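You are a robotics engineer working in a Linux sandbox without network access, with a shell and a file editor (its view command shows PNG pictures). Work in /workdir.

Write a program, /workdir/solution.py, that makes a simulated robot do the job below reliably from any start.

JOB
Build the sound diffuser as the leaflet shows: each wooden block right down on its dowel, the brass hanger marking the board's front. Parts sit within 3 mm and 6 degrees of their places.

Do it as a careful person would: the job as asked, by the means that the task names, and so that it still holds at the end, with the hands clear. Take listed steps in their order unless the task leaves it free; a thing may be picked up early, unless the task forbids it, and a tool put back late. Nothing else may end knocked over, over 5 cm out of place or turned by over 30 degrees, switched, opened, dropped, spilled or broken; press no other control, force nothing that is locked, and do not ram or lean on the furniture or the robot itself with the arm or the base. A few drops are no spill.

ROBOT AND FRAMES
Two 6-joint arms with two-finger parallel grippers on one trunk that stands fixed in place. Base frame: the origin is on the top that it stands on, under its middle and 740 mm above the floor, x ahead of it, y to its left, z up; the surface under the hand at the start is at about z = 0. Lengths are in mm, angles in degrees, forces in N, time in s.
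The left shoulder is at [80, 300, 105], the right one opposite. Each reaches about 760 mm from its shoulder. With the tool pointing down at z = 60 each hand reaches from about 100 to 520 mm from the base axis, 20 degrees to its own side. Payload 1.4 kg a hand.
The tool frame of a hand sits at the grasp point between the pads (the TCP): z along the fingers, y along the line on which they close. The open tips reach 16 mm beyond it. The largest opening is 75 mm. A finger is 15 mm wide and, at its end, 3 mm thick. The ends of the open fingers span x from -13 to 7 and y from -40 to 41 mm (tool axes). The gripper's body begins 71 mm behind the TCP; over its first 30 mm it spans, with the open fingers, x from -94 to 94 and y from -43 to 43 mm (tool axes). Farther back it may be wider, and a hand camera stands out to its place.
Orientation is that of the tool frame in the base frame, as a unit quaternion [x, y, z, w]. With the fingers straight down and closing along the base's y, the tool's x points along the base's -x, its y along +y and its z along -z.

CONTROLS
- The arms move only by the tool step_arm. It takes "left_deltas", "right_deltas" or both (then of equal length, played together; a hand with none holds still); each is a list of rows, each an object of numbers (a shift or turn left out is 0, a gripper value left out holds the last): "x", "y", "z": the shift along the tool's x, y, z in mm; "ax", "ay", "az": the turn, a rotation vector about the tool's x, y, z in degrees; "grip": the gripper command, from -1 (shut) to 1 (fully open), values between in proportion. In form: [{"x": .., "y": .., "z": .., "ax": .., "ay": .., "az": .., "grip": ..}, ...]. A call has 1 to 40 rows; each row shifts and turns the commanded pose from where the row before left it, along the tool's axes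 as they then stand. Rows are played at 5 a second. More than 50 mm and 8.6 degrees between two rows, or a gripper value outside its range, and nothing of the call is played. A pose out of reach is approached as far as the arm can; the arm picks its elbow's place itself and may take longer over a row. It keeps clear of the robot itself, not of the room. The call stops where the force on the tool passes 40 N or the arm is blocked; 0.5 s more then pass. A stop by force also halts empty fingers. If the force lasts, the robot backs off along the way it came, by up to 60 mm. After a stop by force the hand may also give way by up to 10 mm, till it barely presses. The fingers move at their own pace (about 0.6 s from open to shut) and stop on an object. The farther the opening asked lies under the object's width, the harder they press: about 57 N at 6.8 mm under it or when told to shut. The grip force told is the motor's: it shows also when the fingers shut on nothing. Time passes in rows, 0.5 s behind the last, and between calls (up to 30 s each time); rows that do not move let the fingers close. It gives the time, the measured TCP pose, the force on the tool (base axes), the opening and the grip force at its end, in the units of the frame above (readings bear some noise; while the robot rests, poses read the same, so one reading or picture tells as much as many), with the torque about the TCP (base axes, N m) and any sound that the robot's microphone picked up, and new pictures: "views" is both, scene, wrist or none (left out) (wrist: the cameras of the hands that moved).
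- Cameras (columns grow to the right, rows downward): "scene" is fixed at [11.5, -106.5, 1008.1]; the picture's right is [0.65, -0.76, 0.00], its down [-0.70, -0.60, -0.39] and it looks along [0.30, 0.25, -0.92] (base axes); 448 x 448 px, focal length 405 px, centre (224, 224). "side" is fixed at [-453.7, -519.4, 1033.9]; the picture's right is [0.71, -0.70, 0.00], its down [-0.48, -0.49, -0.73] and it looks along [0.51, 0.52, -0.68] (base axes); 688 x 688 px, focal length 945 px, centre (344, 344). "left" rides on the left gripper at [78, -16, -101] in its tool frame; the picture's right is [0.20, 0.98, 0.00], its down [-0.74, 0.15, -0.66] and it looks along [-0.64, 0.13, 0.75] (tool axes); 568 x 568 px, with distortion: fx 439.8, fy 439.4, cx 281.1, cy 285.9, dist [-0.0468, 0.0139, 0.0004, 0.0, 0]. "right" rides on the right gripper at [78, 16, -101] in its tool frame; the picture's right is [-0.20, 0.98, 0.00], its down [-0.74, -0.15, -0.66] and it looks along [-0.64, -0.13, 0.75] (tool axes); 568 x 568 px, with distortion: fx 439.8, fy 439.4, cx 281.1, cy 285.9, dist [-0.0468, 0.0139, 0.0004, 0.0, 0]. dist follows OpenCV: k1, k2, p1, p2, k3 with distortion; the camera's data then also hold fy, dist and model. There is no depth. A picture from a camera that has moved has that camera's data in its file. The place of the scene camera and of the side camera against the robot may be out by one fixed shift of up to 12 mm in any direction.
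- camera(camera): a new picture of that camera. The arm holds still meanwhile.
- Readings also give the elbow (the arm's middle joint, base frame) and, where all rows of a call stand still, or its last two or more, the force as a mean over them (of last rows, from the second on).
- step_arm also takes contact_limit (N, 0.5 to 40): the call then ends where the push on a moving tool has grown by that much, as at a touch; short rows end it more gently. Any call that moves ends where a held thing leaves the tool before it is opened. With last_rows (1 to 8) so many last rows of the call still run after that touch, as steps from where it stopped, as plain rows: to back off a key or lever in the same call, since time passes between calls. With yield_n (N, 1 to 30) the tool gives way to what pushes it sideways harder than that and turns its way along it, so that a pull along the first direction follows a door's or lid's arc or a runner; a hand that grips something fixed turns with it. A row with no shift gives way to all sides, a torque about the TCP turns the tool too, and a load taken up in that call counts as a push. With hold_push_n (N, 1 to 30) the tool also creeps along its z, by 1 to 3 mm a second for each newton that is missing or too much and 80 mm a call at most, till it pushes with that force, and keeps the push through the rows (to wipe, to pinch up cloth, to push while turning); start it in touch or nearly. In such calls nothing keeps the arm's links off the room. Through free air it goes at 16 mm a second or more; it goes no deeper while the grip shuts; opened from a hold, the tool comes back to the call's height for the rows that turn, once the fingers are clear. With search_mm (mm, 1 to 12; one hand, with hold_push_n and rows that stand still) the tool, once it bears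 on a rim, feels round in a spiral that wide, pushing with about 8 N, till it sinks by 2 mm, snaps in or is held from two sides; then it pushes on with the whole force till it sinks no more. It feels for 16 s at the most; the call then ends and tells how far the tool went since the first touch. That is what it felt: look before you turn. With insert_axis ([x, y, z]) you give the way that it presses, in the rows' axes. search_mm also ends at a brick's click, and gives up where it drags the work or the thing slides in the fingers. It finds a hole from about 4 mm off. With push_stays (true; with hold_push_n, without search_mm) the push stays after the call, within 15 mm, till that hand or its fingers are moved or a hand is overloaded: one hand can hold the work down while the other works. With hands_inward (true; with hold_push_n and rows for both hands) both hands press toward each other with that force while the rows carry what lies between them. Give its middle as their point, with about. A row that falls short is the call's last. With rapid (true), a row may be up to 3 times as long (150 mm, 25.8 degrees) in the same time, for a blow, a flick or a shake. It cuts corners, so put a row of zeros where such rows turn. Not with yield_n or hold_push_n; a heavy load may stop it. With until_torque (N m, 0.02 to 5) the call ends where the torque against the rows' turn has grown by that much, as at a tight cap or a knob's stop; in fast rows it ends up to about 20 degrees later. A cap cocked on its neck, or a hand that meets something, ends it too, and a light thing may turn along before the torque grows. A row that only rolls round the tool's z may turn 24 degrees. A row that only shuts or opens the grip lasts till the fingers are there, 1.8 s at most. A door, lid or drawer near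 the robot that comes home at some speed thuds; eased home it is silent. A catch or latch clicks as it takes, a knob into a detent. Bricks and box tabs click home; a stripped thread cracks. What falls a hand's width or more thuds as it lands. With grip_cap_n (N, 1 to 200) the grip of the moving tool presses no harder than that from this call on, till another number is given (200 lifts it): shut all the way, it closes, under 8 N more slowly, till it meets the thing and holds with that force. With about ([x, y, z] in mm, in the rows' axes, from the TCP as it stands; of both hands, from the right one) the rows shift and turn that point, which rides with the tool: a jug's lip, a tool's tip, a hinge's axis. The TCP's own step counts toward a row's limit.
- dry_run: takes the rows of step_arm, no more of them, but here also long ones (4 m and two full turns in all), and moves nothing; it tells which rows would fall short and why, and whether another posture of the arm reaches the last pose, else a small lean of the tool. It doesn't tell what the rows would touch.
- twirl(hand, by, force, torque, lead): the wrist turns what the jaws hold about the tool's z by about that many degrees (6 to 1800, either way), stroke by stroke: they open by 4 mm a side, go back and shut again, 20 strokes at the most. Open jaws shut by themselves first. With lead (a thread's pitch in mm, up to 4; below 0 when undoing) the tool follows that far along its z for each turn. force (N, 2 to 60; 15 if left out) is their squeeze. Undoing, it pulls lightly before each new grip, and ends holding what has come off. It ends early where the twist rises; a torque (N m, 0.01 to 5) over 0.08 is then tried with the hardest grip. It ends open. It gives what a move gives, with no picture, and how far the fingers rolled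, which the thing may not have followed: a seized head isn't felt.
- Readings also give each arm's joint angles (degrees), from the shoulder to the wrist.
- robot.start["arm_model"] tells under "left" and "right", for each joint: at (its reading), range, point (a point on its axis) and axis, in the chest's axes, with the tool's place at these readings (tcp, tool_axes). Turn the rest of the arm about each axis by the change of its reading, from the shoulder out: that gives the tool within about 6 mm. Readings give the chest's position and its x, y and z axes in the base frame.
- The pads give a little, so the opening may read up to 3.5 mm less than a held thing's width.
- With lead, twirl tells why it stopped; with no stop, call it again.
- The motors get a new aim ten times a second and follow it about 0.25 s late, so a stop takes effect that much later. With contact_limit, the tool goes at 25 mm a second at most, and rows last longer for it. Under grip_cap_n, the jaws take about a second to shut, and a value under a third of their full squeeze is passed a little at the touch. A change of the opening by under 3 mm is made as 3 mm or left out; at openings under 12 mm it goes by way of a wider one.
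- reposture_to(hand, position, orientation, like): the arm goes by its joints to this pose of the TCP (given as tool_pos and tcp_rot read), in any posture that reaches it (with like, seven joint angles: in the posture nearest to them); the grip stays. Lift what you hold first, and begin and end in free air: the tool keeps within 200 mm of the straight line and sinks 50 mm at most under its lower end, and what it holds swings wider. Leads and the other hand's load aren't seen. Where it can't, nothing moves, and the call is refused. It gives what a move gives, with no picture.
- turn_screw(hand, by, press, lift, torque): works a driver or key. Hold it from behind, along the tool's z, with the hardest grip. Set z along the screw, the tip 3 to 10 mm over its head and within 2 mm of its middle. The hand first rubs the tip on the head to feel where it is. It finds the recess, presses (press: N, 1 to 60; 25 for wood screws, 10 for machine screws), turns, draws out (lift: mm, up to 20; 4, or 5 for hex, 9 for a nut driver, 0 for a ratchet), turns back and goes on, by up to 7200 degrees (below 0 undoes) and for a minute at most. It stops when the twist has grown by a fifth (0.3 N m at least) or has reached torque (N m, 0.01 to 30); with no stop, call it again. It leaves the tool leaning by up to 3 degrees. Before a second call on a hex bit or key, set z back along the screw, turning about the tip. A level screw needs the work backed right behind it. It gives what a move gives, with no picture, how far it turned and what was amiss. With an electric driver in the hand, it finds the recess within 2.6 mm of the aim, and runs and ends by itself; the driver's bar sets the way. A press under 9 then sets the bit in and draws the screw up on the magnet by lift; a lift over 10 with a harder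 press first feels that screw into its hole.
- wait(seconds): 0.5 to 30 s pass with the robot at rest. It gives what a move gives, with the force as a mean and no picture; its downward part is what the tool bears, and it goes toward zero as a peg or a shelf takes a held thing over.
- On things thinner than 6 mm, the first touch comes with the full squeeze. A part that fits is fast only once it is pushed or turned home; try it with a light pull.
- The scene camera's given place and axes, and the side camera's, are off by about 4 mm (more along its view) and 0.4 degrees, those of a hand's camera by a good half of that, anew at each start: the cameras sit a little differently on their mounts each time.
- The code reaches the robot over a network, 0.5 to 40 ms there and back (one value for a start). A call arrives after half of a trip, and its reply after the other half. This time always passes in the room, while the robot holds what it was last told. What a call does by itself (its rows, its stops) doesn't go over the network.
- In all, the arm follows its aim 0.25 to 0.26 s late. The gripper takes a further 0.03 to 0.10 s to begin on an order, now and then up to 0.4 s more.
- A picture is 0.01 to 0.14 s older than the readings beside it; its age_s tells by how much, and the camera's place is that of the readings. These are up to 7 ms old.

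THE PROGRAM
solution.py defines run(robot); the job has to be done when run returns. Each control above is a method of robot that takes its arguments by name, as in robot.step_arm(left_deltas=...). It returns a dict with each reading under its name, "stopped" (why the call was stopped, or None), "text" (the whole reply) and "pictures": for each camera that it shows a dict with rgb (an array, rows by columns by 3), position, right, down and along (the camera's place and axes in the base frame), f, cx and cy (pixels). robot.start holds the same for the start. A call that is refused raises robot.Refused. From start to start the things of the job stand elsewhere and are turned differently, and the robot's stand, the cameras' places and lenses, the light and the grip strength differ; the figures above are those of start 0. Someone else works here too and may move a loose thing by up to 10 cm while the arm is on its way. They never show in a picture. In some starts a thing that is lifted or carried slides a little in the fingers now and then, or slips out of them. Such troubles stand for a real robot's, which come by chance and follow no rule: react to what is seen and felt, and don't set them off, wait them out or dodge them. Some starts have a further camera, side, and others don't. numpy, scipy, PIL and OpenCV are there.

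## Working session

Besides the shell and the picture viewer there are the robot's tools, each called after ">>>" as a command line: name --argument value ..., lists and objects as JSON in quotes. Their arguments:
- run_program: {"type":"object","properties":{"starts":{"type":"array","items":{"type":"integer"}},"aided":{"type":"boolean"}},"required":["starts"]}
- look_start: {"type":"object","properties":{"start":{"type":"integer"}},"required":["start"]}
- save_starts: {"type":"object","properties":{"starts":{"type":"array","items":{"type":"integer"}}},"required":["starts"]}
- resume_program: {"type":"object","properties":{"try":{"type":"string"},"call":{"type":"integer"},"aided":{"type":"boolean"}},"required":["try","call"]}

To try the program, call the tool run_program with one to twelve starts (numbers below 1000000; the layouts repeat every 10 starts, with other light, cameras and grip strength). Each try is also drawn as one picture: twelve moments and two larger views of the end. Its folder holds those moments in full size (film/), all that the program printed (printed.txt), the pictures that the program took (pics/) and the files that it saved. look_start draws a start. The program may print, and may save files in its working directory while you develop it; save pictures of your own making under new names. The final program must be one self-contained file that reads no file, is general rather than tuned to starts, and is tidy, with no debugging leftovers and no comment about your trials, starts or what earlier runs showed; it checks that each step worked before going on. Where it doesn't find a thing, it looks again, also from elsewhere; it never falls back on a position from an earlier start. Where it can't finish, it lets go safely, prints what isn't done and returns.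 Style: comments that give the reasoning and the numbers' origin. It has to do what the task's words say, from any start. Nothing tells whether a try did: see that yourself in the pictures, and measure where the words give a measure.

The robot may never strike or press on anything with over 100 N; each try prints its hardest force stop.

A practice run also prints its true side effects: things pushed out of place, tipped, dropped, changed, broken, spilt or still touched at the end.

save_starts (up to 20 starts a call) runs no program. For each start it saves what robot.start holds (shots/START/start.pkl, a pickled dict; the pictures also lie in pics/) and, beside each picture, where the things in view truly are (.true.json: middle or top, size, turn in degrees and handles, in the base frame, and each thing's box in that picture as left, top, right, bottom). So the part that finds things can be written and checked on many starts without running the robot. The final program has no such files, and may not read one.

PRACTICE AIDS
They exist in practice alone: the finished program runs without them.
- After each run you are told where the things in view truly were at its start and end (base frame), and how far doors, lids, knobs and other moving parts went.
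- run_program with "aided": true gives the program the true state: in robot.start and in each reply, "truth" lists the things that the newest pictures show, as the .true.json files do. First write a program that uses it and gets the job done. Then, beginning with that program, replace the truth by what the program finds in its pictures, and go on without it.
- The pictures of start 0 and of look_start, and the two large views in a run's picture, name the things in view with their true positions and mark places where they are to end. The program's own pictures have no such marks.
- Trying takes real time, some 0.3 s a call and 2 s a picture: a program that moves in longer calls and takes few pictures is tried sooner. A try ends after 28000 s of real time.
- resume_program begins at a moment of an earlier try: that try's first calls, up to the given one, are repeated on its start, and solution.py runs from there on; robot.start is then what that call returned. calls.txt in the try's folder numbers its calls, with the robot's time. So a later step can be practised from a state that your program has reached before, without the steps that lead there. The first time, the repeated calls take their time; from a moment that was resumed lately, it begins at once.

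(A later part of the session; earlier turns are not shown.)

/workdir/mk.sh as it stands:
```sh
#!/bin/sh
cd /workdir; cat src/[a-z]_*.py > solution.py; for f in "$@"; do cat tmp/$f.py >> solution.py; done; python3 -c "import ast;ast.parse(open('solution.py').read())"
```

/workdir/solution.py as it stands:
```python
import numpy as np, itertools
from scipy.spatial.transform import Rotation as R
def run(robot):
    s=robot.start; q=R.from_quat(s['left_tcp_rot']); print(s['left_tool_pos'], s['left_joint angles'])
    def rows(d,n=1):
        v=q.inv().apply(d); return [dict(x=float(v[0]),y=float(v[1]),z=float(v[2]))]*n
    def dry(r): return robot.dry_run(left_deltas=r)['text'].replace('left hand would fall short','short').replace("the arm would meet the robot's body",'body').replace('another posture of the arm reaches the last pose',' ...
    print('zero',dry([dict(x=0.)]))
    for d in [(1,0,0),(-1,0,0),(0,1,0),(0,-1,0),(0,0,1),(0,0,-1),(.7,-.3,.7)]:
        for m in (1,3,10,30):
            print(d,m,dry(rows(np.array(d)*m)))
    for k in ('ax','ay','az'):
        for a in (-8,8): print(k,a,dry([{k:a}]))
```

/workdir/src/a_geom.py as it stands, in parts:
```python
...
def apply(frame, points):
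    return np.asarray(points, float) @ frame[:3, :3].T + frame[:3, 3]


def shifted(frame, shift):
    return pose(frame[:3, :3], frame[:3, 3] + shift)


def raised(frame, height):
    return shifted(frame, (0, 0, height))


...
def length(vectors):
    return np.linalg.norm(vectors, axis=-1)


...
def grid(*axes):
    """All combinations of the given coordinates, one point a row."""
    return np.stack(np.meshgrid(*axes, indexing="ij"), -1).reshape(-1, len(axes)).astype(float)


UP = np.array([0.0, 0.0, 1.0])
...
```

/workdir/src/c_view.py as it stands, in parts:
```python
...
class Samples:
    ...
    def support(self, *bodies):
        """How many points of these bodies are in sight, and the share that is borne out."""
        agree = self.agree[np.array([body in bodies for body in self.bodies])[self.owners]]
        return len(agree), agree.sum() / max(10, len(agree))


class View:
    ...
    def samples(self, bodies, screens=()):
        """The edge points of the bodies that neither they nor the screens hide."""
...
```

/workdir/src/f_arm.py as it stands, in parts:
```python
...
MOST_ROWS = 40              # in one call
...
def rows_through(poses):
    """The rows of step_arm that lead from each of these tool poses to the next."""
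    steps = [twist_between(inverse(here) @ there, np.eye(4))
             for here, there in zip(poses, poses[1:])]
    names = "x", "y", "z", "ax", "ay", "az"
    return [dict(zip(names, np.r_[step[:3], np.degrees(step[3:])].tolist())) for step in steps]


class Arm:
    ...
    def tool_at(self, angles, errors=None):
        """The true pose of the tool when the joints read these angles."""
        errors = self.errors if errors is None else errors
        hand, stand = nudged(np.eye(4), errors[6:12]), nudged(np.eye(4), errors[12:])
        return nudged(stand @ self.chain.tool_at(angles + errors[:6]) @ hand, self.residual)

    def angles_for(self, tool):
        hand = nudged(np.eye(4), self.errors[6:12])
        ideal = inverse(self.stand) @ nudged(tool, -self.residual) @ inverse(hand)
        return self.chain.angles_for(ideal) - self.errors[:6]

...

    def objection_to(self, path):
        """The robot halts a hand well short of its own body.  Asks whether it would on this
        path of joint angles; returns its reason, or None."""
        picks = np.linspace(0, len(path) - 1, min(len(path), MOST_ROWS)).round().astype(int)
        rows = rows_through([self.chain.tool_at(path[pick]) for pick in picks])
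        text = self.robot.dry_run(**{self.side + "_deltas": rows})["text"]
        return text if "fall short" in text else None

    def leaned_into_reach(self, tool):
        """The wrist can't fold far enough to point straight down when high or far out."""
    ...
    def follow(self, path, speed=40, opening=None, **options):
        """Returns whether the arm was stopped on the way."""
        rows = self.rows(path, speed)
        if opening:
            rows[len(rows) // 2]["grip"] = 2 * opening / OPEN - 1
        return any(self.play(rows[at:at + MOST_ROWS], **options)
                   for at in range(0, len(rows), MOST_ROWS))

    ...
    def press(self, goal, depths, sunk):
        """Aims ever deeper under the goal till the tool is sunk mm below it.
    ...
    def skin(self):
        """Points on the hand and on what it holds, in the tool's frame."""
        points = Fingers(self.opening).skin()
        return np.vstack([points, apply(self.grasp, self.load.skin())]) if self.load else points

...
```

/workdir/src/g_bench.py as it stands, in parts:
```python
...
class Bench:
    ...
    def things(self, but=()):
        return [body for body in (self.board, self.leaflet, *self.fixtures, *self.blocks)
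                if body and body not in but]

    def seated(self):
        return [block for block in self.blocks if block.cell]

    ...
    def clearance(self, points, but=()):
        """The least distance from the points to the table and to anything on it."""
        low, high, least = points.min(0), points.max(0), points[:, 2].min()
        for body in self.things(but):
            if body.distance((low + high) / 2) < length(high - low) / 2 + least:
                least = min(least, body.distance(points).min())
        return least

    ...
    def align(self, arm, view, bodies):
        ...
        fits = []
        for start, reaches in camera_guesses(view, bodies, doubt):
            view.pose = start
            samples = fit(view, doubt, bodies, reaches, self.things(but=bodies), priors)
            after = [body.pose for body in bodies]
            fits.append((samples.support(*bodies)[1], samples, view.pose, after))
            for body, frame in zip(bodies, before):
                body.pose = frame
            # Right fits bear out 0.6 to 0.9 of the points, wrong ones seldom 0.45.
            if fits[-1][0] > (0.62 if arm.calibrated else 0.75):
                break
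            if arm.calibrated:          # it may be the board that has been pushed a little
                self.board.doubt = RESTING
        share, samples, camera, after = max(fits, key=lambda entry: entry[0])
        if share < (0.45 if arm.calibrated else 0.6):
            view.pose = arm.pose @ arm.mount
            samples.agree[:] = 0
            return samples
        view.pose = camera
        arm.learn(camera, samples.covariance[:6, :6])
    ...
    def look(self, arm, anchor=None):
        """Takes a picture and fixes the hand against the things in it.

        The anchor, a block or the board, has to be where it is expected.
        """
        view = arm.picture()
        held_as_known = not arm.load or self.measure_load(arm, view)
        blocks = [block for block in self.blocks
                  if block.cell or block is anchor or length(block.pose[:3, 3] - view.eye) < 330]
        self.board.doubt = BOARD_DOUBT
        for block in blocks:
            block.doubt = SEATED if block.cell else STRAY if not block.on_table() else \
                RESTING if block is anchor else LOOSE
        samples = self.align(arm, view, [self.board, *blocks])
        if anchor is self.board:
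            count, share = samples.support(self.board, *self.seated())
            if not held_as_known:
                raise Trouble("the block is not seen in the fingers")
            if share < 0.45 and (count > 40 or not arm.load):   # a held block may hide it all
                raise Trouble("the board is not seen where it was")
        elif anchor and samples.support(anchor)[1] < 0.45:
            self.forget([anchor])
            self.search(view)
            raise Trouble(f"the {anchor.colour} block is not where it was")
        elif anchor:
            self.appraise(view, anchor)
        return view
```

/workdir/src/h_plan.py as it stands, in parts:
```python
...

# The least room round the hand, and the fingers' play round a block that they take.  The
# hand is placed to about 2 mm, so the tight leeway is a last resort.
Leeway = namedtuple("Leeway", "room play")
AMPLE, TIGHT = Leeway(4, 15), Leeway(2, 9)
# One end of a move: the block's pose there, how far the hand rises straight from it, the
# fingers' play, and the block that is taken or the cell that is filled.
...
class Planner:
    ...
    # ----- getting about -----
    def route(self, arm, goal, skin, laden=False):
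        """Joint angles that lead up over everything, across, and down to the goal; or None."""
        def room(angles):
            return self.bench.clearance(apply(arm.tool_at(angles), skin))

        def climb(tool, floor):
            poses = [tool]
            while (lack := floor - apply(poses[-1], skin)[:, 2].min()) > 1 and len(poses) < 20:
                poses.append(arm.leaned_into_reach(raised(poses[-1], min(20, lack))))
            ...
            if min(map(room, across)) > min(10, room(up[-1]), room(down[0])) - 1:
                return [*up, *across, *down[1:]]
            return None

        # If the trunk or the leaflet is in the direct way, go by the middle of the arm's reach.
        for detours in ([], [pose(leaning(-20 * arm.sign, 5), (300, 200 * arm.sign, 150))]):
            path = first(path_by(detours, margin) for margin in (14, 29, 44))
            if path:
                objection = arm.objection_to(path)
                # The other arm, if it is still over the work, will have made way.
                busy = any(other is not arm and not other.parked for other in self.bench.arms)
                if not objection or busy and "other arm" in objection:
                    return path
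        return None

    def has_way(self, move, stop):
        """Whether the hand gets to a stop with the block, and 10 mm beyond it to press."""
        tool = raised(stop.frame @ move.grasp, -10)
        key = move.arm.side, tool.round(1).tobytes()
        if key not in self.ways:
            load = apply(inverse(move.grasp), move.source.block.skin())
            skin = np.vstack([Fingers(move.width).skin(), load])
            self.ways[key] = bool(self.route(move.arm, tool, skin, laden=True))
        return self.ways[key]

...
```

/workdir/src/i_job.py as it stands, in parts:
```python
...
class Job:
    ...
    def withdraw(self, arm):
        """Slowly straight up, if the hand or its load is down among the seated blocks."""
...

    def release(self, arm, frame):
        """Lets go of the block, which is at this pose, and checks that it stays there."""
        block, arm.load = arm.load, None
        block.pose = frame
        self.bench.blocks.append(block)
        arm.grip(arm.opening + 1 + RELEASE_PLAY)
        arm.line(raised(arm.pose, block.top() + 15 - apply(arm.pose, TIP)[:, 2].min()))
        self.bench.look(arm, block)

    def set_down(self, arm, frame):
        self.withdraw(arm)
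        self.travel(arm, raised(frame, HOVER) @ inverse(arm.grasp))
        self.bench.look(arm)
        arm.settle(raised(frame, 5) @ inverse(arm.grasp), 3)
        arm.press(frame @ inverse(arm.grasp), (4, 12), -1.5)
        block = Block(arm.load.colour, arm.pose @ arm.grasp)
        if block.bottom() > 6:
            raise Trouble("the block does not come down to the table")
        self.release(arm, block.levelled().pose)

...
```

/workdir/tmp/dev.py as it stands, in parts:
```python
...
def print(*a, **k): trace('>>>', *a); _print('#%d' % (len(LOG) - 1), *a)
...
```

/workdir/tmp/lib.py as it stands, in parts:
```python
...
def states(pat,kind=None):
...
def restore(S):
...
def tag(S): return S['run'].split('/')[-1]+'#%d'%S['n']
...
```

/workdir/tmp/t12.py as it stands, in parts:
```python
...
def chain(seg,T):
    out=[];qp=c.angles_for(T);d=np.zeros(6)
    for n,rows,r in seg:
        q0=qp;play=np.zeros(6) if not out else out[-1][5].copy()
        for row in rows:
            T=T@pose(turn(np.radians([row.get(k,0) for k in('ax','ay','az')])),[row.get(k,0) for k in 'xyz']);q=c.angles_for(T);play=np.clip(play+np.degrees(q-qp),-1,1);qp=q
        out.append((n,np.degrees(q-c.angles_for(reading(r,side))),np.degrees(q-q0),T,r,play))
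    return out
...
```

>>> resume_program --try "018_start310" --call 55

```text
start 310: the program ran to its end; ended at 74 s after 35 calls; force stops 0; side effects: none; picture: runs/019_start310/film.png
truly, at the start (base frame, mm): diffuser board middle [327.0, 102.0, 16.0], turned -92.0 degrees; white diffuser block middle [221.0, 234.0, 13.0], turned -77.0 degrees; white diffuser block middle [321.0, -105.0, 13.0], turned -80.0 degrees; white diffuser block middle [146.0, 224.0, 13.0], turned -73.0 degrees; red diffuser block middle [159.0, -12.0, 24.0], turned -94.0 degrees; white diffuser block middle [315.0, 224.0, 13.0], turned -93.0 degrees; red diffuser block middle [312.0, -30.0, 24.0], turned -108.0 degrees; blue diffuser block middle [299.0, 285.0, 34.0], turned -76.0 degrees; red diffuser block middle [181.0, -68.0, 24.0], turned -93.0 degrees; blue diffuser block middle [385.0, 221.0, 34.0], turned -90.0 degrees; black diffuser block middle [376.0, -47.0, 45.0], turned -111.0 degrees; blue diffuser block middle [412.0, 322.0, 34.0], turned -63.0 degrees; black diffuser block middle [387.0, -121.0, 45.0], turned -110.0 degrees; blue diffuser block middle [448.0, 246.0, 34.0], turned -81.0 degrees; black diffuser block middle [455.0, -70.0, 45.0], turned -78.0 degrees; orange knob middle [415.0, 410.0, 9.0], turned -180.0 degrees
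truly, at the end (base frame, mm): diffuser board middle [327.0, 102.0, 16.0], turned -92.0 degrees; white diffuser block middle [319.0, 84.0, 31.0], turned -93.0 degrees; white diffuser block middle [321.0, -105.0, 13.0], turned -80.0 degrees; white diffuser block middle [146.0, 224.0, 13.0], turned -73.0 degrees; red diffuser block middle [159.0, -12.0, 24.0], turned -94.0 degrees; white diffuser block middle [315.0, 224.0, 13.0], turned -93.0 degrees; red diffuser block middle [312.0, -30.0, 24.0], turned -108.0 degrees; blue diffuser block middle [299.0, 285.0, 34.0], turned -76.0 degrees; red diffuser block middle [181.0, -68.0, 24.0], turned -93.0 degrees; blue diffuser block middle [385.0, 221.0, 34.0], turned -90.0 degrees; black diffuser block middle [376.0, -47.0, 45.0], turned -111.0 degrees; blue diffuser block middle [412.0, 322.0, 34.0], turned -63.0 degrees; black diffuser block middle [387.0, -121.0, 45.0], turned -110.0 degrees; blue diffuser block middle [448.0, 246.0, 34.0], turned -81.0 degrees; black diffuser block middle [455.0, -70.0, 45.0], turned -78.0 degrees; white piano key middle [307.0, 371.0, 8.0], turned -91.0 degrees
[143.9, 222.1, 36.5] [25.0, -28.1, 0.0, 146.1, 62.4, 89.1, 47.9]
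zero every row is in reach
(1, 0, 0) 1 every row is in reach
(1, 0, 0) 3 every row is in reach
(1, 0, 0) 10 every row is in reach
(1, 0, 0) 30 every row is in reach
(-1, 0, 0) 1 every row is in reach
(-1, 0, 0) 3 short: row 1 (row 1: body; short by 3.0 mm and 0.0 degrees; no clear posture reaches the last pose from here; 
(-1, 0, 0) 10 short: row 1 (row 1: body; short by 10.0 mm and 0.0 degrees; no clear posture reaches the last pose from here;
(-1, 0, 0) 30 short: row 1 (row 1: body; short by 30.0 mm and 0.0 degrees; no clear posture reaches the last pose from here)
(0, 1, 0) 1 every row is in reach
(0, 1, 0) 3 short: row 1 (row 1: body; short by 3.0 mm and 0.0 degrees; no clear posture reaches the last pose from here; 
(0, 1, 0) 10 short: row 1 (row 1: body; short by 10.0 mm and 0.0 degrees; no clear posture reaches the last pose from here;
(0, 1, 0) 30 short: row 1 (row 1: body; short by 30.0 mm and 0.0 degrees; no clear posture reaches the last pose from here;
(0, -1, 0) 1 every row is in reach
(0, -1, 0) 3 every row is in reach
(0, -1, 0) 10 every row is in reach
(0, -1, 0) 30 every row is in reach
(0, 0, 1) 1 every row is in reach
(0, 0, 1) 3 short: row 1 (row 1: body; short by 3.0 mm and 0.0 degrees; no clear posture reaches the last pose from here; 
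(0, 0, 1) 10 short: row 1 (row 1: body; short by 10.0 mm and 0.0 degrees; no clear posture reaches the last pose from here;
(0, 0, 1) 30 short: row 1 (row 1: body; short by 30.0 mm and 0.0 degrees; alt)
(0, 0, -1) 1 every row is in reach
(0, 0, -1) 3 every row is in reach
(0, 0, -1) 10 every row is in reach
(0, 0, -1) 30 every row is in reach
(0.7, -0.3, 0.7) 1 every row is in reach
(0.7, -0.3, 0.7) 3 every row is in reach
(0.7, -0.3, 0.7) 10 every row is in reach
(0.7, -0.3, 0.7) 30 every row is in reach
ax -8 every row is in reach
ax 8 short: row 1 (row 1: body; short by 0.0 mm and 8.0 degrees; no clear posture reaches the last pose from here; 
ay -8 short: row 1 (row 1: body; short by 0.0 mm and 8.0 degrees; no clear posture reaches the last pose from here; 
ay 8 every row is in reach
az -8 short: row 1 (row 1: body; short by 0.0 mm and 8.0 degrees; no clear posture reaches the last pose from here; 
az 8 every row is in reach
```

View /workdir/runs/018_start313/look168.jpg

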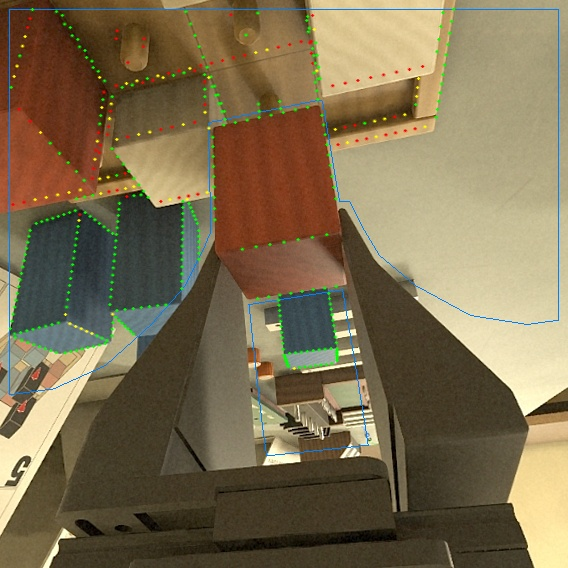

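```bash
cd /workdir; cat src/c_view.py
```

```text
# --------------------------------------------------------------------------------------
# Pictures, and fitting shapes to them
# --------------------------------------------------------------------------------------
# Means and spreads of (log R/G, log B/G, log G), less those of the table.  Measured so,
# colours hardly depend on the light or the camera.
COLOURS = {
    "table": ((0.0, 0.0, 0.0), (0.025, 0.035, 0.28)),
    "shade": ((0.02, -0.07, -0.52), (0.025, 0.04, 0.2)),
    "wood": ((0.27, -0.39, -0.05), (0.05, 0.1, 0.35)),
    "brass": ((0.32, -0.95, -0.1), (0.05, 0.2, 0.3)),
    "white": ((0.06, -0.08, 0.45), (0.028, 0.05, 0.28)),
    "red": ((0.8, -0.21, -0.5), (0.15, 0.12, 0.4)),
    "blue": ((-0.35, 0.42, -0.4), (0.13, 0.14, 0.45)),
    "black": ((0.075, -0.04, -0.85), (0.028, 0.05, 0.25)),
}
WORK_AREA = ((20, -320), (600, 420))        # corners of the table within the arms' reach
LEAFLET_AREA = ((420, -350), (700, 350))    # behind the parts


def stress_hue(change):
    """Doubles the part of a colour change that a shadow's edge would not show."""
    return 2 * change - change.mean(-1, keepdims=True)


def grain_of(tangents):
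    """What a view's grain reads on clear edges that run this way."""
    dx, dy = unit(tangents).astype(np.float32).T
    return np.c_[dy * dy - dx * dx, -2 * dx * dy]


class Samples:
    """Points on model edges that a view should show, and how well it does."""

    def __init__(self, bodies, owners, points, kinds, pixels, tangents):
        self.bodies, self.owners, self.points, self.kinds = bodies, owners, points, kinds
        self.pixels, self.tangents = pixels, tangents
        self.normals = unit(tangents)[:, ::-1] * (-1, 1)
        self.agree = np.zeros(len(points))      # 0 to 1 for each point, set by a fit
        self.covariance = None

    def support(self, *bodies):
        """How many points of these bodies are in sight, and the share that is borne out."""
        agree = self.agree[np.array([body in bodies for body in self.bodies])[self.owners]]
        return len(agree), agree.sum() / max(10, len(agree))


class View:
    """A picture without its lens distortion, and the pose of its camera."""

    def __init__(self, picture):
        self.focal = np.array([picture["f"], picture.get("fy", picture["f"])], float)
        self.centre = np.array([picture["cx"], picture["cy"]], float)
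        axes = np.array([picture["right"], picture["down"], picture["along"]], float)
        self.pose = pose(squared_up(axes.T), picture["position"])
        rgb = np.ascontiguousarray(picture["rgb"])
        if picture.get("dist") is not None:
            matrix = np.vstack([np.c_[np.diag(self.focal), self.centre], (0, 0, 1)])
            maps = cv2.initUndistortRectifyMap(matrix, np.array(picture["dist"], float), None,
                                               matrix, rgb.shape[1::-1], cv2.CV_32FC1)
            rgb = cv2.remap(rgb, *maps, cv2.INTER_CUBIC, borderMode=cv2.BORDER_REPLICATE)
        self.rgb = rgb.astype(np.float32)
        self.clear = np.pad(np.ones(np.subtract(rgb.shape[:2], 10), np.uint8), 5)

        # The grain holds each pixel's edge direction as a doubled angle.  Its length
        # saturates at a change of 3 % a pixel, so faint edges count like strong ones.
        logs = stress_hue(np.log(cv2.GaussianBlur(self.rgb, (0, 0), 0.9) + 15))
        dx, dy = (cv2.Sobel(logs, cv2.CV_32F, *order) / 8 for order in ((1, 0), (0, 1)))
        xx, yy, xy = (dx * dx).mean(2), (dy * dy).mean(2), (dx * dy).mean(2)
        self.grain = np.dstack([xx - yy, 2 * xy]) / (xx + yy + 0.03 ** 2)[..., None]

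    def reduced(self, factor):
        """The same view with fewer pixels, for searches in coarse steps."""
        rgb = cv2.resize(self.rgb, None, fx=1 / factor, fy=1 / factor, interpolation=cv2.INTER_AREA)
        (f, fy), (cx, cy) = self.focal / factor, (self.centre + 0.5) / factor - 0.5
        right, down, along, position = self.pose[:3].T
        view = View(dict(rgb=rgb, f=f, fy=fy, cx=cx, cy=cy, position=position,
                         right=right, down=down, along=along))
        view.clear *= cv2.resize(self.clear, rgb.shape[1::-1], interpolation=cv2.INTER_NEAREST)
        return view

    @property
    def eye(self):
        return self.pose[:3, 3]

    def project(self, points, camera=None):
        local = apply(inverse(self.pose if camera is None else camera), points)
        return local[..., :2] / np.maximum(local[..., 2:], 1) * self.focal + self.centre

    def cover(self, image, points, value, camera=None):
        """Paints the outline of a convex set of points into an image."""
        corners = self.project(points, camera).clip(-5000, 5000).round().astype(np.int32)
        cv2.fillConvexPoly(image, cv2.convexHull(corners), value)

    def mask(self, hulls, camera=None):
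        """Leaves out what these convex sets of points hide, and two pixels more."""
        for hull in hulls:
            self.cover(self.clear, hull, 0, camera)
        self.clear = cv2.erode(self.clear, np.ones((5, 5), np.uint8))

    @staticmethod
    def pick(image, pixels):
        """The image at the nearest pixels; its border stands for all beyond it."""
        columns = np.rint(pixels[..., 0]).clip(0, image.shape[1] - 1).astype(int)
        return image[np.rint(pixels[..., 1]).clip(0, image.shape[0] - 1).astype(int), columns]

    def tones(self):
        logs = np.log(cv2.GaussianBlur(self.rgb, (0, 0), 0.8) + 5)
        return np.dstack([logs[..., 0] - logs[..., 1], logs[..., 2] - logs[..., 1], logs[..., 1]])

    def colour_shares(self, known=()):
        """For each name in COLOURS, an image of how likely each pixel is of that kind."""
        tones, bare = self.tones(), self.clear.copy()
        for body in known:
            if body.boxes:
                self.cover(bare, body.corners(), 0)
        pixels = self.project(grid(np.arange(100, 480, 5), np.arange(-230, 300, 5), (0,)))
        seen = self.pick(tones, pixels)[self.pick(bare, pixels) > 0]
        # Blue things aside, the table is the commonest surface less red than the wooden ones.
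        seen = seen[seen[:, 0] > -0.15]
        near = seen[abs(seen[:, 0] - np.percentile(seen[:, 0], 25)) < 0.06] if len(seen) else 0
        tones = tones - np.median(np.atleast_2d(near), axis=0)
        # An overexposed pixel is brighter than it reads, and its hue is less sure.
        clipped = self.rgb.max(2, keepdims=True) > 245
        tones, blur = tones + clipped * (0, 0, 0.3), 1 + clipped * (1.5, 1.5, 0)
        odds = {}
        for name, (mean, width) in COLOURS.items():     # Student's t, for its long tails
            misfit = (((tones - mean) / width / blur) ** 2).sum(2)
            odds[name] = (1 + misfit / 6) ** -4.5 / np.prod(width)
        total = sum(odds.values()) + 1.0        # the 1 stands for any other colour
        return {name: (odd / total * self.clear).astype(np.float32) for name, odd in odds.items()}

    def samples(self, bodies, screens=()):
        """The edge points of the bodies that neither they nor the screens hide."""
        rows = [body.edges(apply(inverse(body.pose), self.eye)) for body in bodies]
        points = np.vstack([apply(body.pose, row[:, :3]) for body, row in zip(bodies, rows)])
        along = np.vstack([row[:, 3:6] @ body.pose[:3, :3].T for body, row in zip(bodies, rows)])
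        owners = np.concatenate([np.full(len(row), k) for k, row in enumerate(rows)])
        seen = np.flatnonzero(self.pick(self.clear, self.project(points)))
        for k, body in enumerate([*bodies, *screens]):
            # A block's shadow of sight is taken a little wide, so that its own outline
            # is not mistaken for an edge behind it.
            inset = np.where(owners[seen] == k, 1.0, -0.3 if isinstance(body, Block) else 0.3)
            seen = seen[~body.hides(self.eye, points[seen], inset[:, None])]
        points, half = points[seen], along[seen] * SAMPLE_GAP / 2
        return Samples(bodies, owners[seen], points, np.vstack(rows)[seen, 6], self.project(points),
                       self.project(points + half) - self.project(points - half))

    def nearest_edges(self, samples, reach):
        """Along each sample's normal: the offset of the likeliest edge, and its clearness."""
        offsets = np.arange(-reach - 3, reach + 3.1, 0.5)
        across = offsets[None, :, None, None] * samples.normals[:, None, None]
        along = np.linspace(-0.6, 0.6, 5)[None, None, :, None] * samples.tangents[:, None, None]
        pixels = (samples.pixels[:, None, None] + across + along).astype(np.float32)
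        strips = cv2.remap(self.rgb, pixels.reshape(len(pixels), -1, 2), None, cv2.INTER_LINEAR,
                           borderMode=cv2.BORDER_REPLICATE)
        profile = strips.reshape(*pixels.shape[:3], 3).mean(2)

        def filtered(width, order):
            return ndimage.gaussian_filter1d(profile, width, 1, order, mode="nearest")

        level = filtered(8, 0) + 15
        step = np.sqrt((stress_hue(2 * filtered(1.6, 1) / level) ** 2).mean(2))
        line = (8 * filtered(2.0, 2) / level).mean(2).clip(0)
        strength = np.where(samples.kinds[:, None] == LINE, line, step)
        before, here, after = strength[:, 5:-7], strength[:, 6:-6], strength[:, 7:-5]
        offsets, peak = offsets[6:-6], (here > before) & (here >= after)
        merit = peak * here / (here + 0.06) * np.exp(-0.5 * (offsets / (0.6 * reach)) ** 2)
        best = np.arange(len(merit)), merit.argmax(1)
        before, here, after = before[best], here[best], after[best]
        vertex = 0.5 * (before - after) / np.minimum(before - 2 * here + after, -1e-9)
        clearness = peak[best] * here ** 2 / (here ** 2 + 0.03 ** 2)
        return offsets[best[1]] + 0.5 * vertex.clip(-0.5, 0.5), clearness

    def best_shift(self, samples, reach):
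        """The shift in pixels that lays most samples on edges of their direction."""
        grain = cv2.GaussianBlur(self.grain * self.clear[..., None], (0, 0), 1.5)
        grain = np.pad(grain, ((reach, reach), (reach, reach), (0, 0)))
        size = 2 * reach + 1
        score = np.zeros((size, size), np.float32)
        for (x, y), wanted in zip(np.rint(samples.pixels).astype(int), grain_of(samples.tangents)):
            score += grain[y:y + size, x:x + size] @ wanted
        row, column = np.unravel_index(score.argmax(), score.shape)
        return score.max(), np.array([column - reach, row - reach], float)

    def edge_scores(self, body, frames, screens):
        """For each of many poses near a body's own, how well its edges lie on the picture's."""
        samples = self.samples([body], screens)
        local = apply(inverse(body.pose), samples.points)
        points = local @ frames[:, :3, :3].transpose(0, 2, 1) + frames[:, None, :3, 3]
        grain = cv2.GaussianBlur(self.grain * self.clear[..., None], (0, 0), 1.5)
        return (self.pick(grain, self.project(points)) * grain_of(samples.tangents)).sum((1, 2))


def move_body(body, frame, others):
    """Gives a body a new pose and takes along what rides on it."""
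    for rider in others:
        if rider.base is body:
            rider.pose = frame @ inverse(body.pose) @ rider.pose
    body.pose = frame


def fit(view, camera_doubt, bodies, reaches, screens=(), priors=None):
    """Moves the camera and the bodies, each within its doubt, onto the picture's edges.

    Edges are sought within reaches[0] pixels, then reaches[1], and so on.  The doubts are
    about the priors (camera first), or else about the poses as they are.  Neighbouring
    points err together, so each counts as if it were good to 1.5 pixels only.
    """
    movers = [view, *bodies]
    priors = [Body(frame) for frame in priors or [mover.pose for mover in movers]]
    for prior, body in zip(priors[1:], bodies):
        prior.base = body.base
    root = linalg.block_diag(camera_doubt, *[body.doubt for body in bodies])
    for reach in reaches:
        samples = view.samples(bodies, screens)
        if len(samples.points) < 6:
            samples.covariance = root @ root.T
            return samples
        offset, clearness = view.nearest_edges(samples, reach)

        local, normals = apply(inverse(view.pose), samples.points), samples.normals * view.focal
        slope = np.c_[normals, -(normals * local[:, :2]).sum(1) / local[:, 2]] / local[:, 2:]
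        slope = slope @ view.pose[:3, :3].T     # pixels along the normal per mm in the world
        columns = []
        for mover in movers:
            sign = [-1 if mover is view else mover in (body, body.base) for body in bodies]
            lever = np.cross(samples.points - mover.pose[:3, 3], slope)
            columns.append(np.c_[slope, lever] * np.array(sign)[samples.owners, None])
        jacobian = np.hstack(columns) @ root
        to_prior = np.linalg.solve(root, np.concatenate(
            [twist_between(prior.pose, mover.pose) for prior, mover in zip(priors, movers)]))

        change = np.zeros(len(root))
        for power in (1, 1, 1, 1.5, 1.5, 1.5):      # ever less weight on wrong edges
            misfit = (offset - jacobian @ change) / max(0.6, reach / 4)
            weight = clearness / (1 + misfit ** 2) ** power / 1.5 ** 2
            normal = jacobian.T @ (jacobian * weight[:, None]) + np.eye(len(root))
            change = np.linalg.solve(normal, jacobian.T @ (weight * offset) + to_prior)
        for mover, twist in zip(movers, (root @ change).reshape(-1, 6)):
            move_body(mover, nudged(mover.pose, twist), [*bodies, *priors])
    samples.agree = clearness * np.exp(-0.5 * ((offset - jacobian @ change) / 0.8) ** 2)
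    samples.covariance = root @ np.linalg.solve(normal, root.T)
    return samples
```

```bash
cd /workdir; python3 - <<'E'
def sub(f,a,b):
    s=open(f).read(); assert s.count(a)==1,(f,a,s.count(a)); open(f,'w').write(s.replace(a,b))
sub('src/f_arm.py','''    def objection_to(self, path):
        """The robot halts a hand well short of its own body.  Asks whether it would on this
        path of joint angles; returns its reason, or None."""
        picks = np.linspace(0, len(path) - 1, min(len(path), MOST_ROWS)).round().astype(int)
        rows = rows_through([self.chain.tool_at(path[pick]) for pick in picks])
''','''    def objection_to(self, path, beyond=()):
        """The robot halts a hand well short of its own body.  Asks whether it would on this
        path of joint angles, or at the tool poses beyond it; returns its reason, or None."""
        picks = np.linspace(0, len(path) - 1, min(len(path), MOST_ROWS - len(beyond)))
        path = [*(path[round(pick)] for pick in picks), *map(self.angles_for, beyond)]
        rows = rows_through([self.chain.tool_at(angles) for angles in path])
''')
sub('src/h_plan.py','''# The least room round the hand, and the fingers' play round a block that they take.  The
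# hand is placed to about 2 mm, so the tight leeway is a last resort.
Leeway = namedtuple("Leeway", "room play")
AMPLE, TIGHT = Leeway(4, 15), Leeway(2, 9)
''','''# The least room round the hand, the fingers' play round a block that they take, and how far
# friction may make the command stray sideways.  The hand is placed to about 2 mm, so the
# tight leeway is a last resort.
Leeway = namedtuple("Leeway", "room play stray")
AMPLE, TIGHT = Leeway(4, 15, 6), Leeway(2, 9, 0)
''')
sub('src/h_plan.py','''laden=False):''','''laden=False, beyond=()):''')
sub('src/h_plan.py','''arm.objection_to(path)''','''arm.objection_to(path, beyond)''')
sub('src/h_plan.py','''        """Whether the hand gets to a stop with the block, and 10 mm beyond it to press."""
''','''        """Whether the hand gets to a stop with the block, and 10 mm beyond it to press, also
        if it comes down a little to any side."""
''')
sub('src/h_plan.py','''            self.ways[key] = bool(self.route(move.arm, tool, skin, laden=True))
''','''            sides = grid(*[(-self.leeway.stray, self.leeway.stray)] * 2, (0, 10 + stop.lift))
            beyond = [shifted(tool, side) for side in sides]
            self.ways[key] = bool(self.route(move.arm, tool, skin, True, beyond))
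''')
sub('src/h_plan.py','''        key = move.arm.side, tool.round(1).tobytes()
''','''        key = move.arm.side, self.leeway, tool.round(1).tobytes()
''')
sub('src/i_job.py','''    def release(self, arm, frame):''','''    def sidestep(self, arm):
        """Close beside its own body the robot may refuse to let a hand rise.  Then the hand
        rises from the nearest place where it may, if possible one clear of all things."""
        def hindrance(shift):
            points = apply(shifted(arm.pose, shift + 3 * UP), arm.skin())
            return shift.any() and self.bench.clearance(points) < 1, length(shift)

        for shift in sorted(grid(*[(0, -6, 6, -14, 14, -28, 28)] * 2, (0,)), key=hindrance):
            aside = shifted(arm.pose, shift)
            tools = arm.pose, aside, arm.leaned_into_reach(raised(aside, 60))
            path = [arm.angles_for(tool) for tool in tools]
            if not arm.objection_to(path):
                if shift.any():
                    arm.follow(path, speed=10)
                return

    def release(self, arm, frame):''')
sub('src/i_job.py','''            self.withdraw(arm)
            if arm.load:
''','''            self.withdraw(arm)
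            if not arm.parked:
                self.sidestep(arm)
            if arm.load:
''')
sub('src/g_bench.py','''            # Right fits bear out 0.6 to 0.9 of the points, wrong ones seldom 0.45.
            if fits[-1][0] > (0.62 if arm.calibrated else 0.75):
                break
''','''            # Right fits bear out 0.6 to 0.9 of the points, wrong ones seldom 0.45.  Loose
            # blocks may give way to a wrong fit, so the board has to agree as well.
            count, on_board = samples.support(self.board, *self.seated())
            if fits[-1][0] > (0.62 if arm.calibrated else 0.75) and (count < 100 or on_board > 0.55):
                break
''')
E
awk 'length>100' src/*.py; grep -n "def grid" -A4 src/a_geom.py; cat tmp/mkresume.py; cat tmp/resume.py | head -40 | cut -c1-220
```

```text
            if fits[-1][0] > (0.62 if arm.calibrated else 0.75) and (count < 100 or on_board > 0.55):
140:def grid(*axes):
141-    """All combinations of the given coordinates, one point a row."""
142-    return np.stack(np.meshgrid(*axes, indexing="ij"), -1).reshape(-1, len(axes)).astype(float)
143-
144-
# mkresume.py RUN N : hook that restores the program's state at the last scene check up to my call N; prints the call to resume from
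from lib import *
import base64,zlib
run,at=sys.argv[1],int(sys.argv[2]);A=states(run);k=max(i for i,s in enumerate(A) if s['kind']=='check' and s['n']<=at);S=A[k]
start=dict(start_of(S['run']));start['pictures']={n:dict(p,rgb=np.zeros_like(p['rgb'])) for n,p in start['pictures'].items()};start.pop('truth',None)
b,_,_=restore(S);with_bare(b,A,k)
S={k:v for k,v in S.items() if k!='truth'}
def plain(x): return {k:plain(v) for k,v in x.items()} if isinstance(x,dict) else [plain(v) for v in x] if isinstance(x,list) else tuple(plain(v) for v in x) if isinstance(x,tuple) else x
blob=base64.b64encode(zlib.compress(pickle.dumps((start,S,b.times_bare.astype(np.float16),b.times_seen.astype(np.uint8))))).decode()
open('/workdir/tmp/resume.py','w').write('''
import base64, zlib
_start, _S, _bare, _seen = pickle.loads(zlib.decompress(base64.b64decode(%r)))
_init = Job.__init__
def _resume(self, robot):
    now = robot.start; robot.start = _start; LOG[0] = ('start', {}, _start); _init(self, robot); b, S = self.bench, _S
    b.board = Board(S['board']); b.board.plan = S['plan']; b.leaflet = Leaflet(S['leaflet']); b.board_found = True
    b.times_bare, b.times_seen = _bare.astype(float), _seen.astype(float)
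    for c, p, cell, q in S['blocks']:
        k = Block(c, p); b.blocks.append(k)
        if cell: k.cell, k.base, k.quarter = cell, b.board, q
    for a, d in zip(b.arms, S['arms']):
        for k, v in d.items(): setattr(a, k, v)
        a.note(now); a.parked = True
    b.place_fixtures()
Job.__init__ = _resume
'''%blob)
L=pickle.load(open(S['run']+'/log.pkl','rb'))
print('state at my call',S['n'],S['file'],[(n,L[n][0],L[n][2].get('time')) for n in range(S['n']-3,S['n']+1)])

import base64, zlib
_start, _S, _bare, _seen = pickle.loads(zlib.decompress(base64.b64decode('eJzs1W2MXNdZAOD9tN00jVS3DW5TVRYQuhB7vV+2d7dGM4qhQzPY2E4xyMZdjXdnZ8ZZz2xmZ7s2doohmI3VG2iaa1XZVlE/gKgCtUYVNKmqziIs2hTbqmgrcJGS0LiJ04AaUtTyEQT3zp1Zr7
_init = Job.__init__
def _resume(self, robot):
    now = robot.start; robot.start = _start; LOG[0] = ('start', {}, _start); _init(self, robot); b, S = self.bench, _S
    b.board = Board(S['board']); b.board.plan = S['plan']; b.leaflet = Leaflet(S['leaflet']); b.board_found = True
    b.times_bare, b.times_seen = _bare.astype(float), _seen.astype(float)
    for c, p, cell, q in S['blocks']:
        k = Block(c, p); b.blocks.append(k)
        if cell: k.cell, k.base, k.quarter = cell, b.board, q
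    for a, d in zip(b.arms, S['arms']):
        for k, v in d.items(): setattr(a, k, v)
        a.note(now); a.parked = True
    b.place_fixtures()
Job.__init__ = _resume
```

```bash
cd /workdir; python3 - <<'E'
def sub(f,a,b):
    s=open(f).read(); assert s.count(a)==1,(f,a,s.count(a)); open(f,'w').write(s.replace(a,b))
sub('src/g_bench.py','''            count, on_board = samples.support(self.board, *self.seated())
            if fits[-1][0] > (0.62 if arm.calibrated else 0.75) and (count < 100 or on_board > 0.55):
''','''            count, share = samples.support(self.board, *self.seated())
            if fits[-1][0] > (0.62 if arm.calibrated else 0.75) and (count < 100 or share > 0.55):
''')
E
OMP_NUM_THREADS=1 python3 tmp/mkresume.py 018_start310 55; sed -i "s/a.parked = True/a.parked = a.side == 'right'/" tmp/resume.py; ./mk.sh dev resume
cat > tmp/t64.py <<'E'
from lib import *
import random
_fit=fit; N=[0]
def fit(view,d,bodies,*a,**k):
    N[0]+=isinstance(bodies[0],Board); return _fit(view,d,bodies,*a,**k)
S=states('018_start313','look'); pick=[s for s in S if s['n']==168]
random.seed(0); pick+=random.sample(states('018_start30[2-5]','look'),60)
out=[]
for s in pick:
    b,arm,anchor=restore(s); N[0]=0
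    try: b.look(arm,anchor); r='ok'
    except Trouble as t: r=str(t)
    out.append(N[0])
    if N[0]>1 or r!='ok': print(tag(s),N[0],r)
print(out)
E
OMP_NUM_THREADS=1 python3 tmp/t64.py
```

```text
state at my call 53 /workdir/runs/018_start310/pics/063_scene.png [(50, 'dry_run', None), (51, 'step_arm', 71.4), (52, 'camera', None), (53, 'camera', None)]
018_start304#184 0 the blue block is not where it was
[0, 0, 0, 0, 0, 0, 0, 0, 0, 0, 0, 0, 0, 0, 0, 0, 0, 0, 0, 0, 0, 0, 0, 0, 0, 0, 0, 0, 0, 0, 0, 0, 0, 0, 0, 0, 0, 0, 0, 0, 0, 0, 0, 0, 0, 0, 0, 0, 0, 0, 0, 0, 0, 0, 0, 0, 0, 0, 0, 0, 0]
```

>>> resume_program --try "018_start310" --call 55

```text
start 310: the program ran to its end; ended at 439 s after 357 calls; force stops 0; side effects: none; picture: runs/020_start310/film.png
truly, at the start (base frame, mm): diffuser board middle [327.0, 102.0, 16.0], turned -92.0 degrees; white diffuser block middle [221.0, 234.0, 13.0], turned -77.0 degrees; white diffuser block middle [321.0, -105.0, 13.0], turned -80.0 degrees; white diffuser block middle [146.0, 224.0, 13.0], turned -73.0 degrees; red diffuser block middle [159.0, -12.0, 24.0], turned -94.0 degrees; white diffuser block middle [315.0, 224.0, 13.0], turned -93.0 degrees; red diffuser block middle [312.0, -30.0, 24.0], turned -108.0 degrees; blue diffuser block middle [299.0, 285.0, 34.0], turned -76.0 degrees; red diffuser block middle [181.0, -68.0, 24.0], turned -93.0 degrees; blue diffuser block middle [385.0, 221.0, 34.0], turned -90.0 degrees; black diffuser block middle [376.0, -47.0, 45.0], turned -111.0 degrees; blue diffuser block middle [412.0, 322.0, 34.0], turned -63.0 degrees; black diffuser block middle [387.0, -121.0, 45.0], turned -110.0 degrees; blue diffuser block middle [448.0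, 246.0, 34.0], turned -81.0 degrees; black diffuser block middle [455.0, -70.0, 45.0], turned -78.0 degrees; orange knob middle [415.0, 410.0, 9.0], turned -180.0 degrees
truly, at the end (base frame, mm): diffuser board middle [327.0, 102.0, 16.0], turned -92.0 degrees; white diffuser block middle [319.0, 84.0, 31.0], turned -93.0 degrees; white diffuser block middle [284.0, 122.0, 31.0], turned -92.0 degrees; white diffuser block middle [358.0, 156.0, 31.0], turned 178.0 degrees; red diffuser block middle [281.0, 49.0, 42.0], turned -2.0 degrees; white diffuser block middle [390.0, 45.0, 31.0], turned 178.0 degrees; red diffuser block middle [322.0, 157.0, 42.0], turned -92.0 degrees; blue diffuser block middle [357.0, 120.0, 52.0], turned -92.0 degrees; red diffuser block middle [393.0, 118.0, 42.0], turned -92.0 degrees; blue diffuser block middle [317.0, 48.0, 52.0], turned -92.0 degrees; black diffuser block middle [354.0, 47.0, 63.0], turned -93.0 degrees; blue diffuser block middle [282.0, 86.0, 52.0], turned 178.0 degrees; black diffuser block middle [394.0, 154.0, 63.0], turned 178.0 degrees; blue diffuser block middle [391.0, 82.0, 52.0], turned -92.0 degrees; black diffuser block middle [320.0, 121.0, 63.0], turned -2.0 degrees; white piano key middle [307.0, 371.0, 8.0], turned -91.0 degrees
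#10 Looking again: there is no free way
#357 Done: every block is on its dowel.
```

```bash
cd /workdir; head -14 runs/020_start310/trace.txt | cut -c1-200; grep MOVE runs/020_start310/trace.txt | cut -c1-150; sed -i 's/^_fit=fit; N=\[0\]/import lib\n_fit=fit; N=[0]/; s/^S=states/lib.fit=fit\nS=states/' tmp/t64.py; OMP_NUM_THREADS=1 python3 tmp/t64.py; ./mk.sh dev
```

```text
MOVE white[ 331. -100.   13.] right lean 24 lift 36 ease 13 10 (3, 1) w35 cpu 1.8 dry 7/8
>>> Looking again: there is no free way
  #13 t78.7 l n9 [144.5 216.3  92.7] F [-1.1 -0.6 -1.1] w 50.2   
  #15 t81.1 l n9 [268.5 390.8 155.6] F [-0.1 -0.8 -0.4] w 50.2   
  #16 check _737/0.79 d62/0.92 d81/0.87 d81/0.87 u96/0.93 u96/0.95 u96/0.90 u83/0.92 i66/0.89 i66/0.84 i66/0.80 a111/0.82 a111/0.87 a100/0.89 [ 0.1 -0.1  0. ]
MOVE white[157. 230.  13.] left lean -8 lift 36 ease 13 9 (1, 0) w35 cpu 1.2 dry 2/4
  #22 t85.6 l n10 [148.2 222.8  63. ] F [-0.5 -0.1  1.3] w 50.2   
  #23 look 93 0.71 fits 1 jump [ 0.2 -0.3 -0.1 -0.  -0.  -0. ]
     anchor white[157. 231.  13.] 66 0.65 [-0.2  0.5  0.   0.   0.   0.5]
  #24 check _737/0.78 d62/0.94 d81/0.88 d81/0.90 u17/0.97 u0/0.00 u67/0.90 u72/0.93 i24/0.79 i66/0.87 i0/0.00 a111/0.84 a111/0.89 a100/0.90 [ 0.1 -0.1  0.1]
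  #25 t87.2 l n2 [144.9 223.   47.5] F [-3.   2.1 -0.3] w 50.2   
  #26 t88.6 l n2 [144.7 223.5  26.8] F [-0.3 -0.4  1.2] w 50.2 {'contact_limit': 18.0}  
  #27 t89.7 l n1 [144.2 223.   26.3] F [0.9 0.8 0.8] w 34.2   
  #29 t97.0 l n33 [355.1 161.7  73. ] F [-0.1 -0.1  0.9] w 34.2   
MOVE white[ 331. -100.   13.] right lean 24 lift 36 ease 13 10 (3, 1) w35 cpu 1.8 dry 7/8
MOVE white[157. 230.  13.] left lean -8 lift 36 ease 13 9 (1, 0) w35 cpu 1.2 dry 2/4
MOVE white[ 331. -100.   13.] left lean 24 lift 36 ease 13 10 (3, 1) w35 cpu 0.9 dry 0/2
MOVE white[327. 229.  13.] left lean 24 lift 36 ease 4 7 (0, 3) w35 cpu 0.4 dry 0/2
MOVE red[169.  -6.  23.] left lean 8 lift 46 ease 15 14 (3, 3) w35 cpu 4.8 dry 0/2
MOVE red[189. -64.  24.] left lean 8 lift 36 ease 15 14 (0, 1) w35 cpu 2.9 dry 0/2
MOVE red[322. -26.  24.] left lean 16 lift 36 ease 15 15 (2, 0) w35 cpu 1.1 dry 0/2
MOVE blue[425. 327.  34.] left lean 8 lift 46 ease 15 15 (3, 2) w35 cpu 3.7 dry 0/2
MOVE blue[311. 291.  34.] left lean 8 lift 36 ease 15 14 (1, 1) w35 cpu 2.9 dry 0/2
MOVE blue[397. 226.  34.] left lean 8 lift 46 ease 15 6 (2, 3) w35 cpu 1.8 dry 0/2
MOVE blue[460. 250.  34.] left lean 16 lift 36 ease 15 7 (0, 2) w35 cpu 0.9 dry 0/2
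MOVE black[386. -42.  44.] left lean 24 lift 46 ease 15 14 (1, 3) w35 cpu 2.2 dry 0/2
MOVE black[ 396. -117.   45.] left lean 42 lift 56 ease 15 14 (0, 0) w35 cpu 1.2 dry 0/2
MOVE black[464. -66.  45.] right lean 42 lift 36 ease 15 8 (2, 1) w35 cpu 0.6 dry 0/2
018_start313#168 2 ok
018_start305#19 2 ok
018_start303#19 2 ok
018_start304#184 2 the blue block is not where it was
018_start302#354 5 ok
018_start304#19 2 ok
018_start302#19 2 ok
[2, 1, 1, 2, 1, 1, 1, 1, 1, 1, 1, 1, 1, 1, 1, 1, 1, 1, 1, 1, 1, 1, 1, 2, 1, 1, 1, 2, 1, 1, 1, 1, 1, 1, 1, 1, 1, 1, 1, 1, 1, 1, 1, 1, 1, 1, 1, 1, 1, 5, 1, 1, 1, 2, 1, 1, 1, 2, 1, 1, 1]
```

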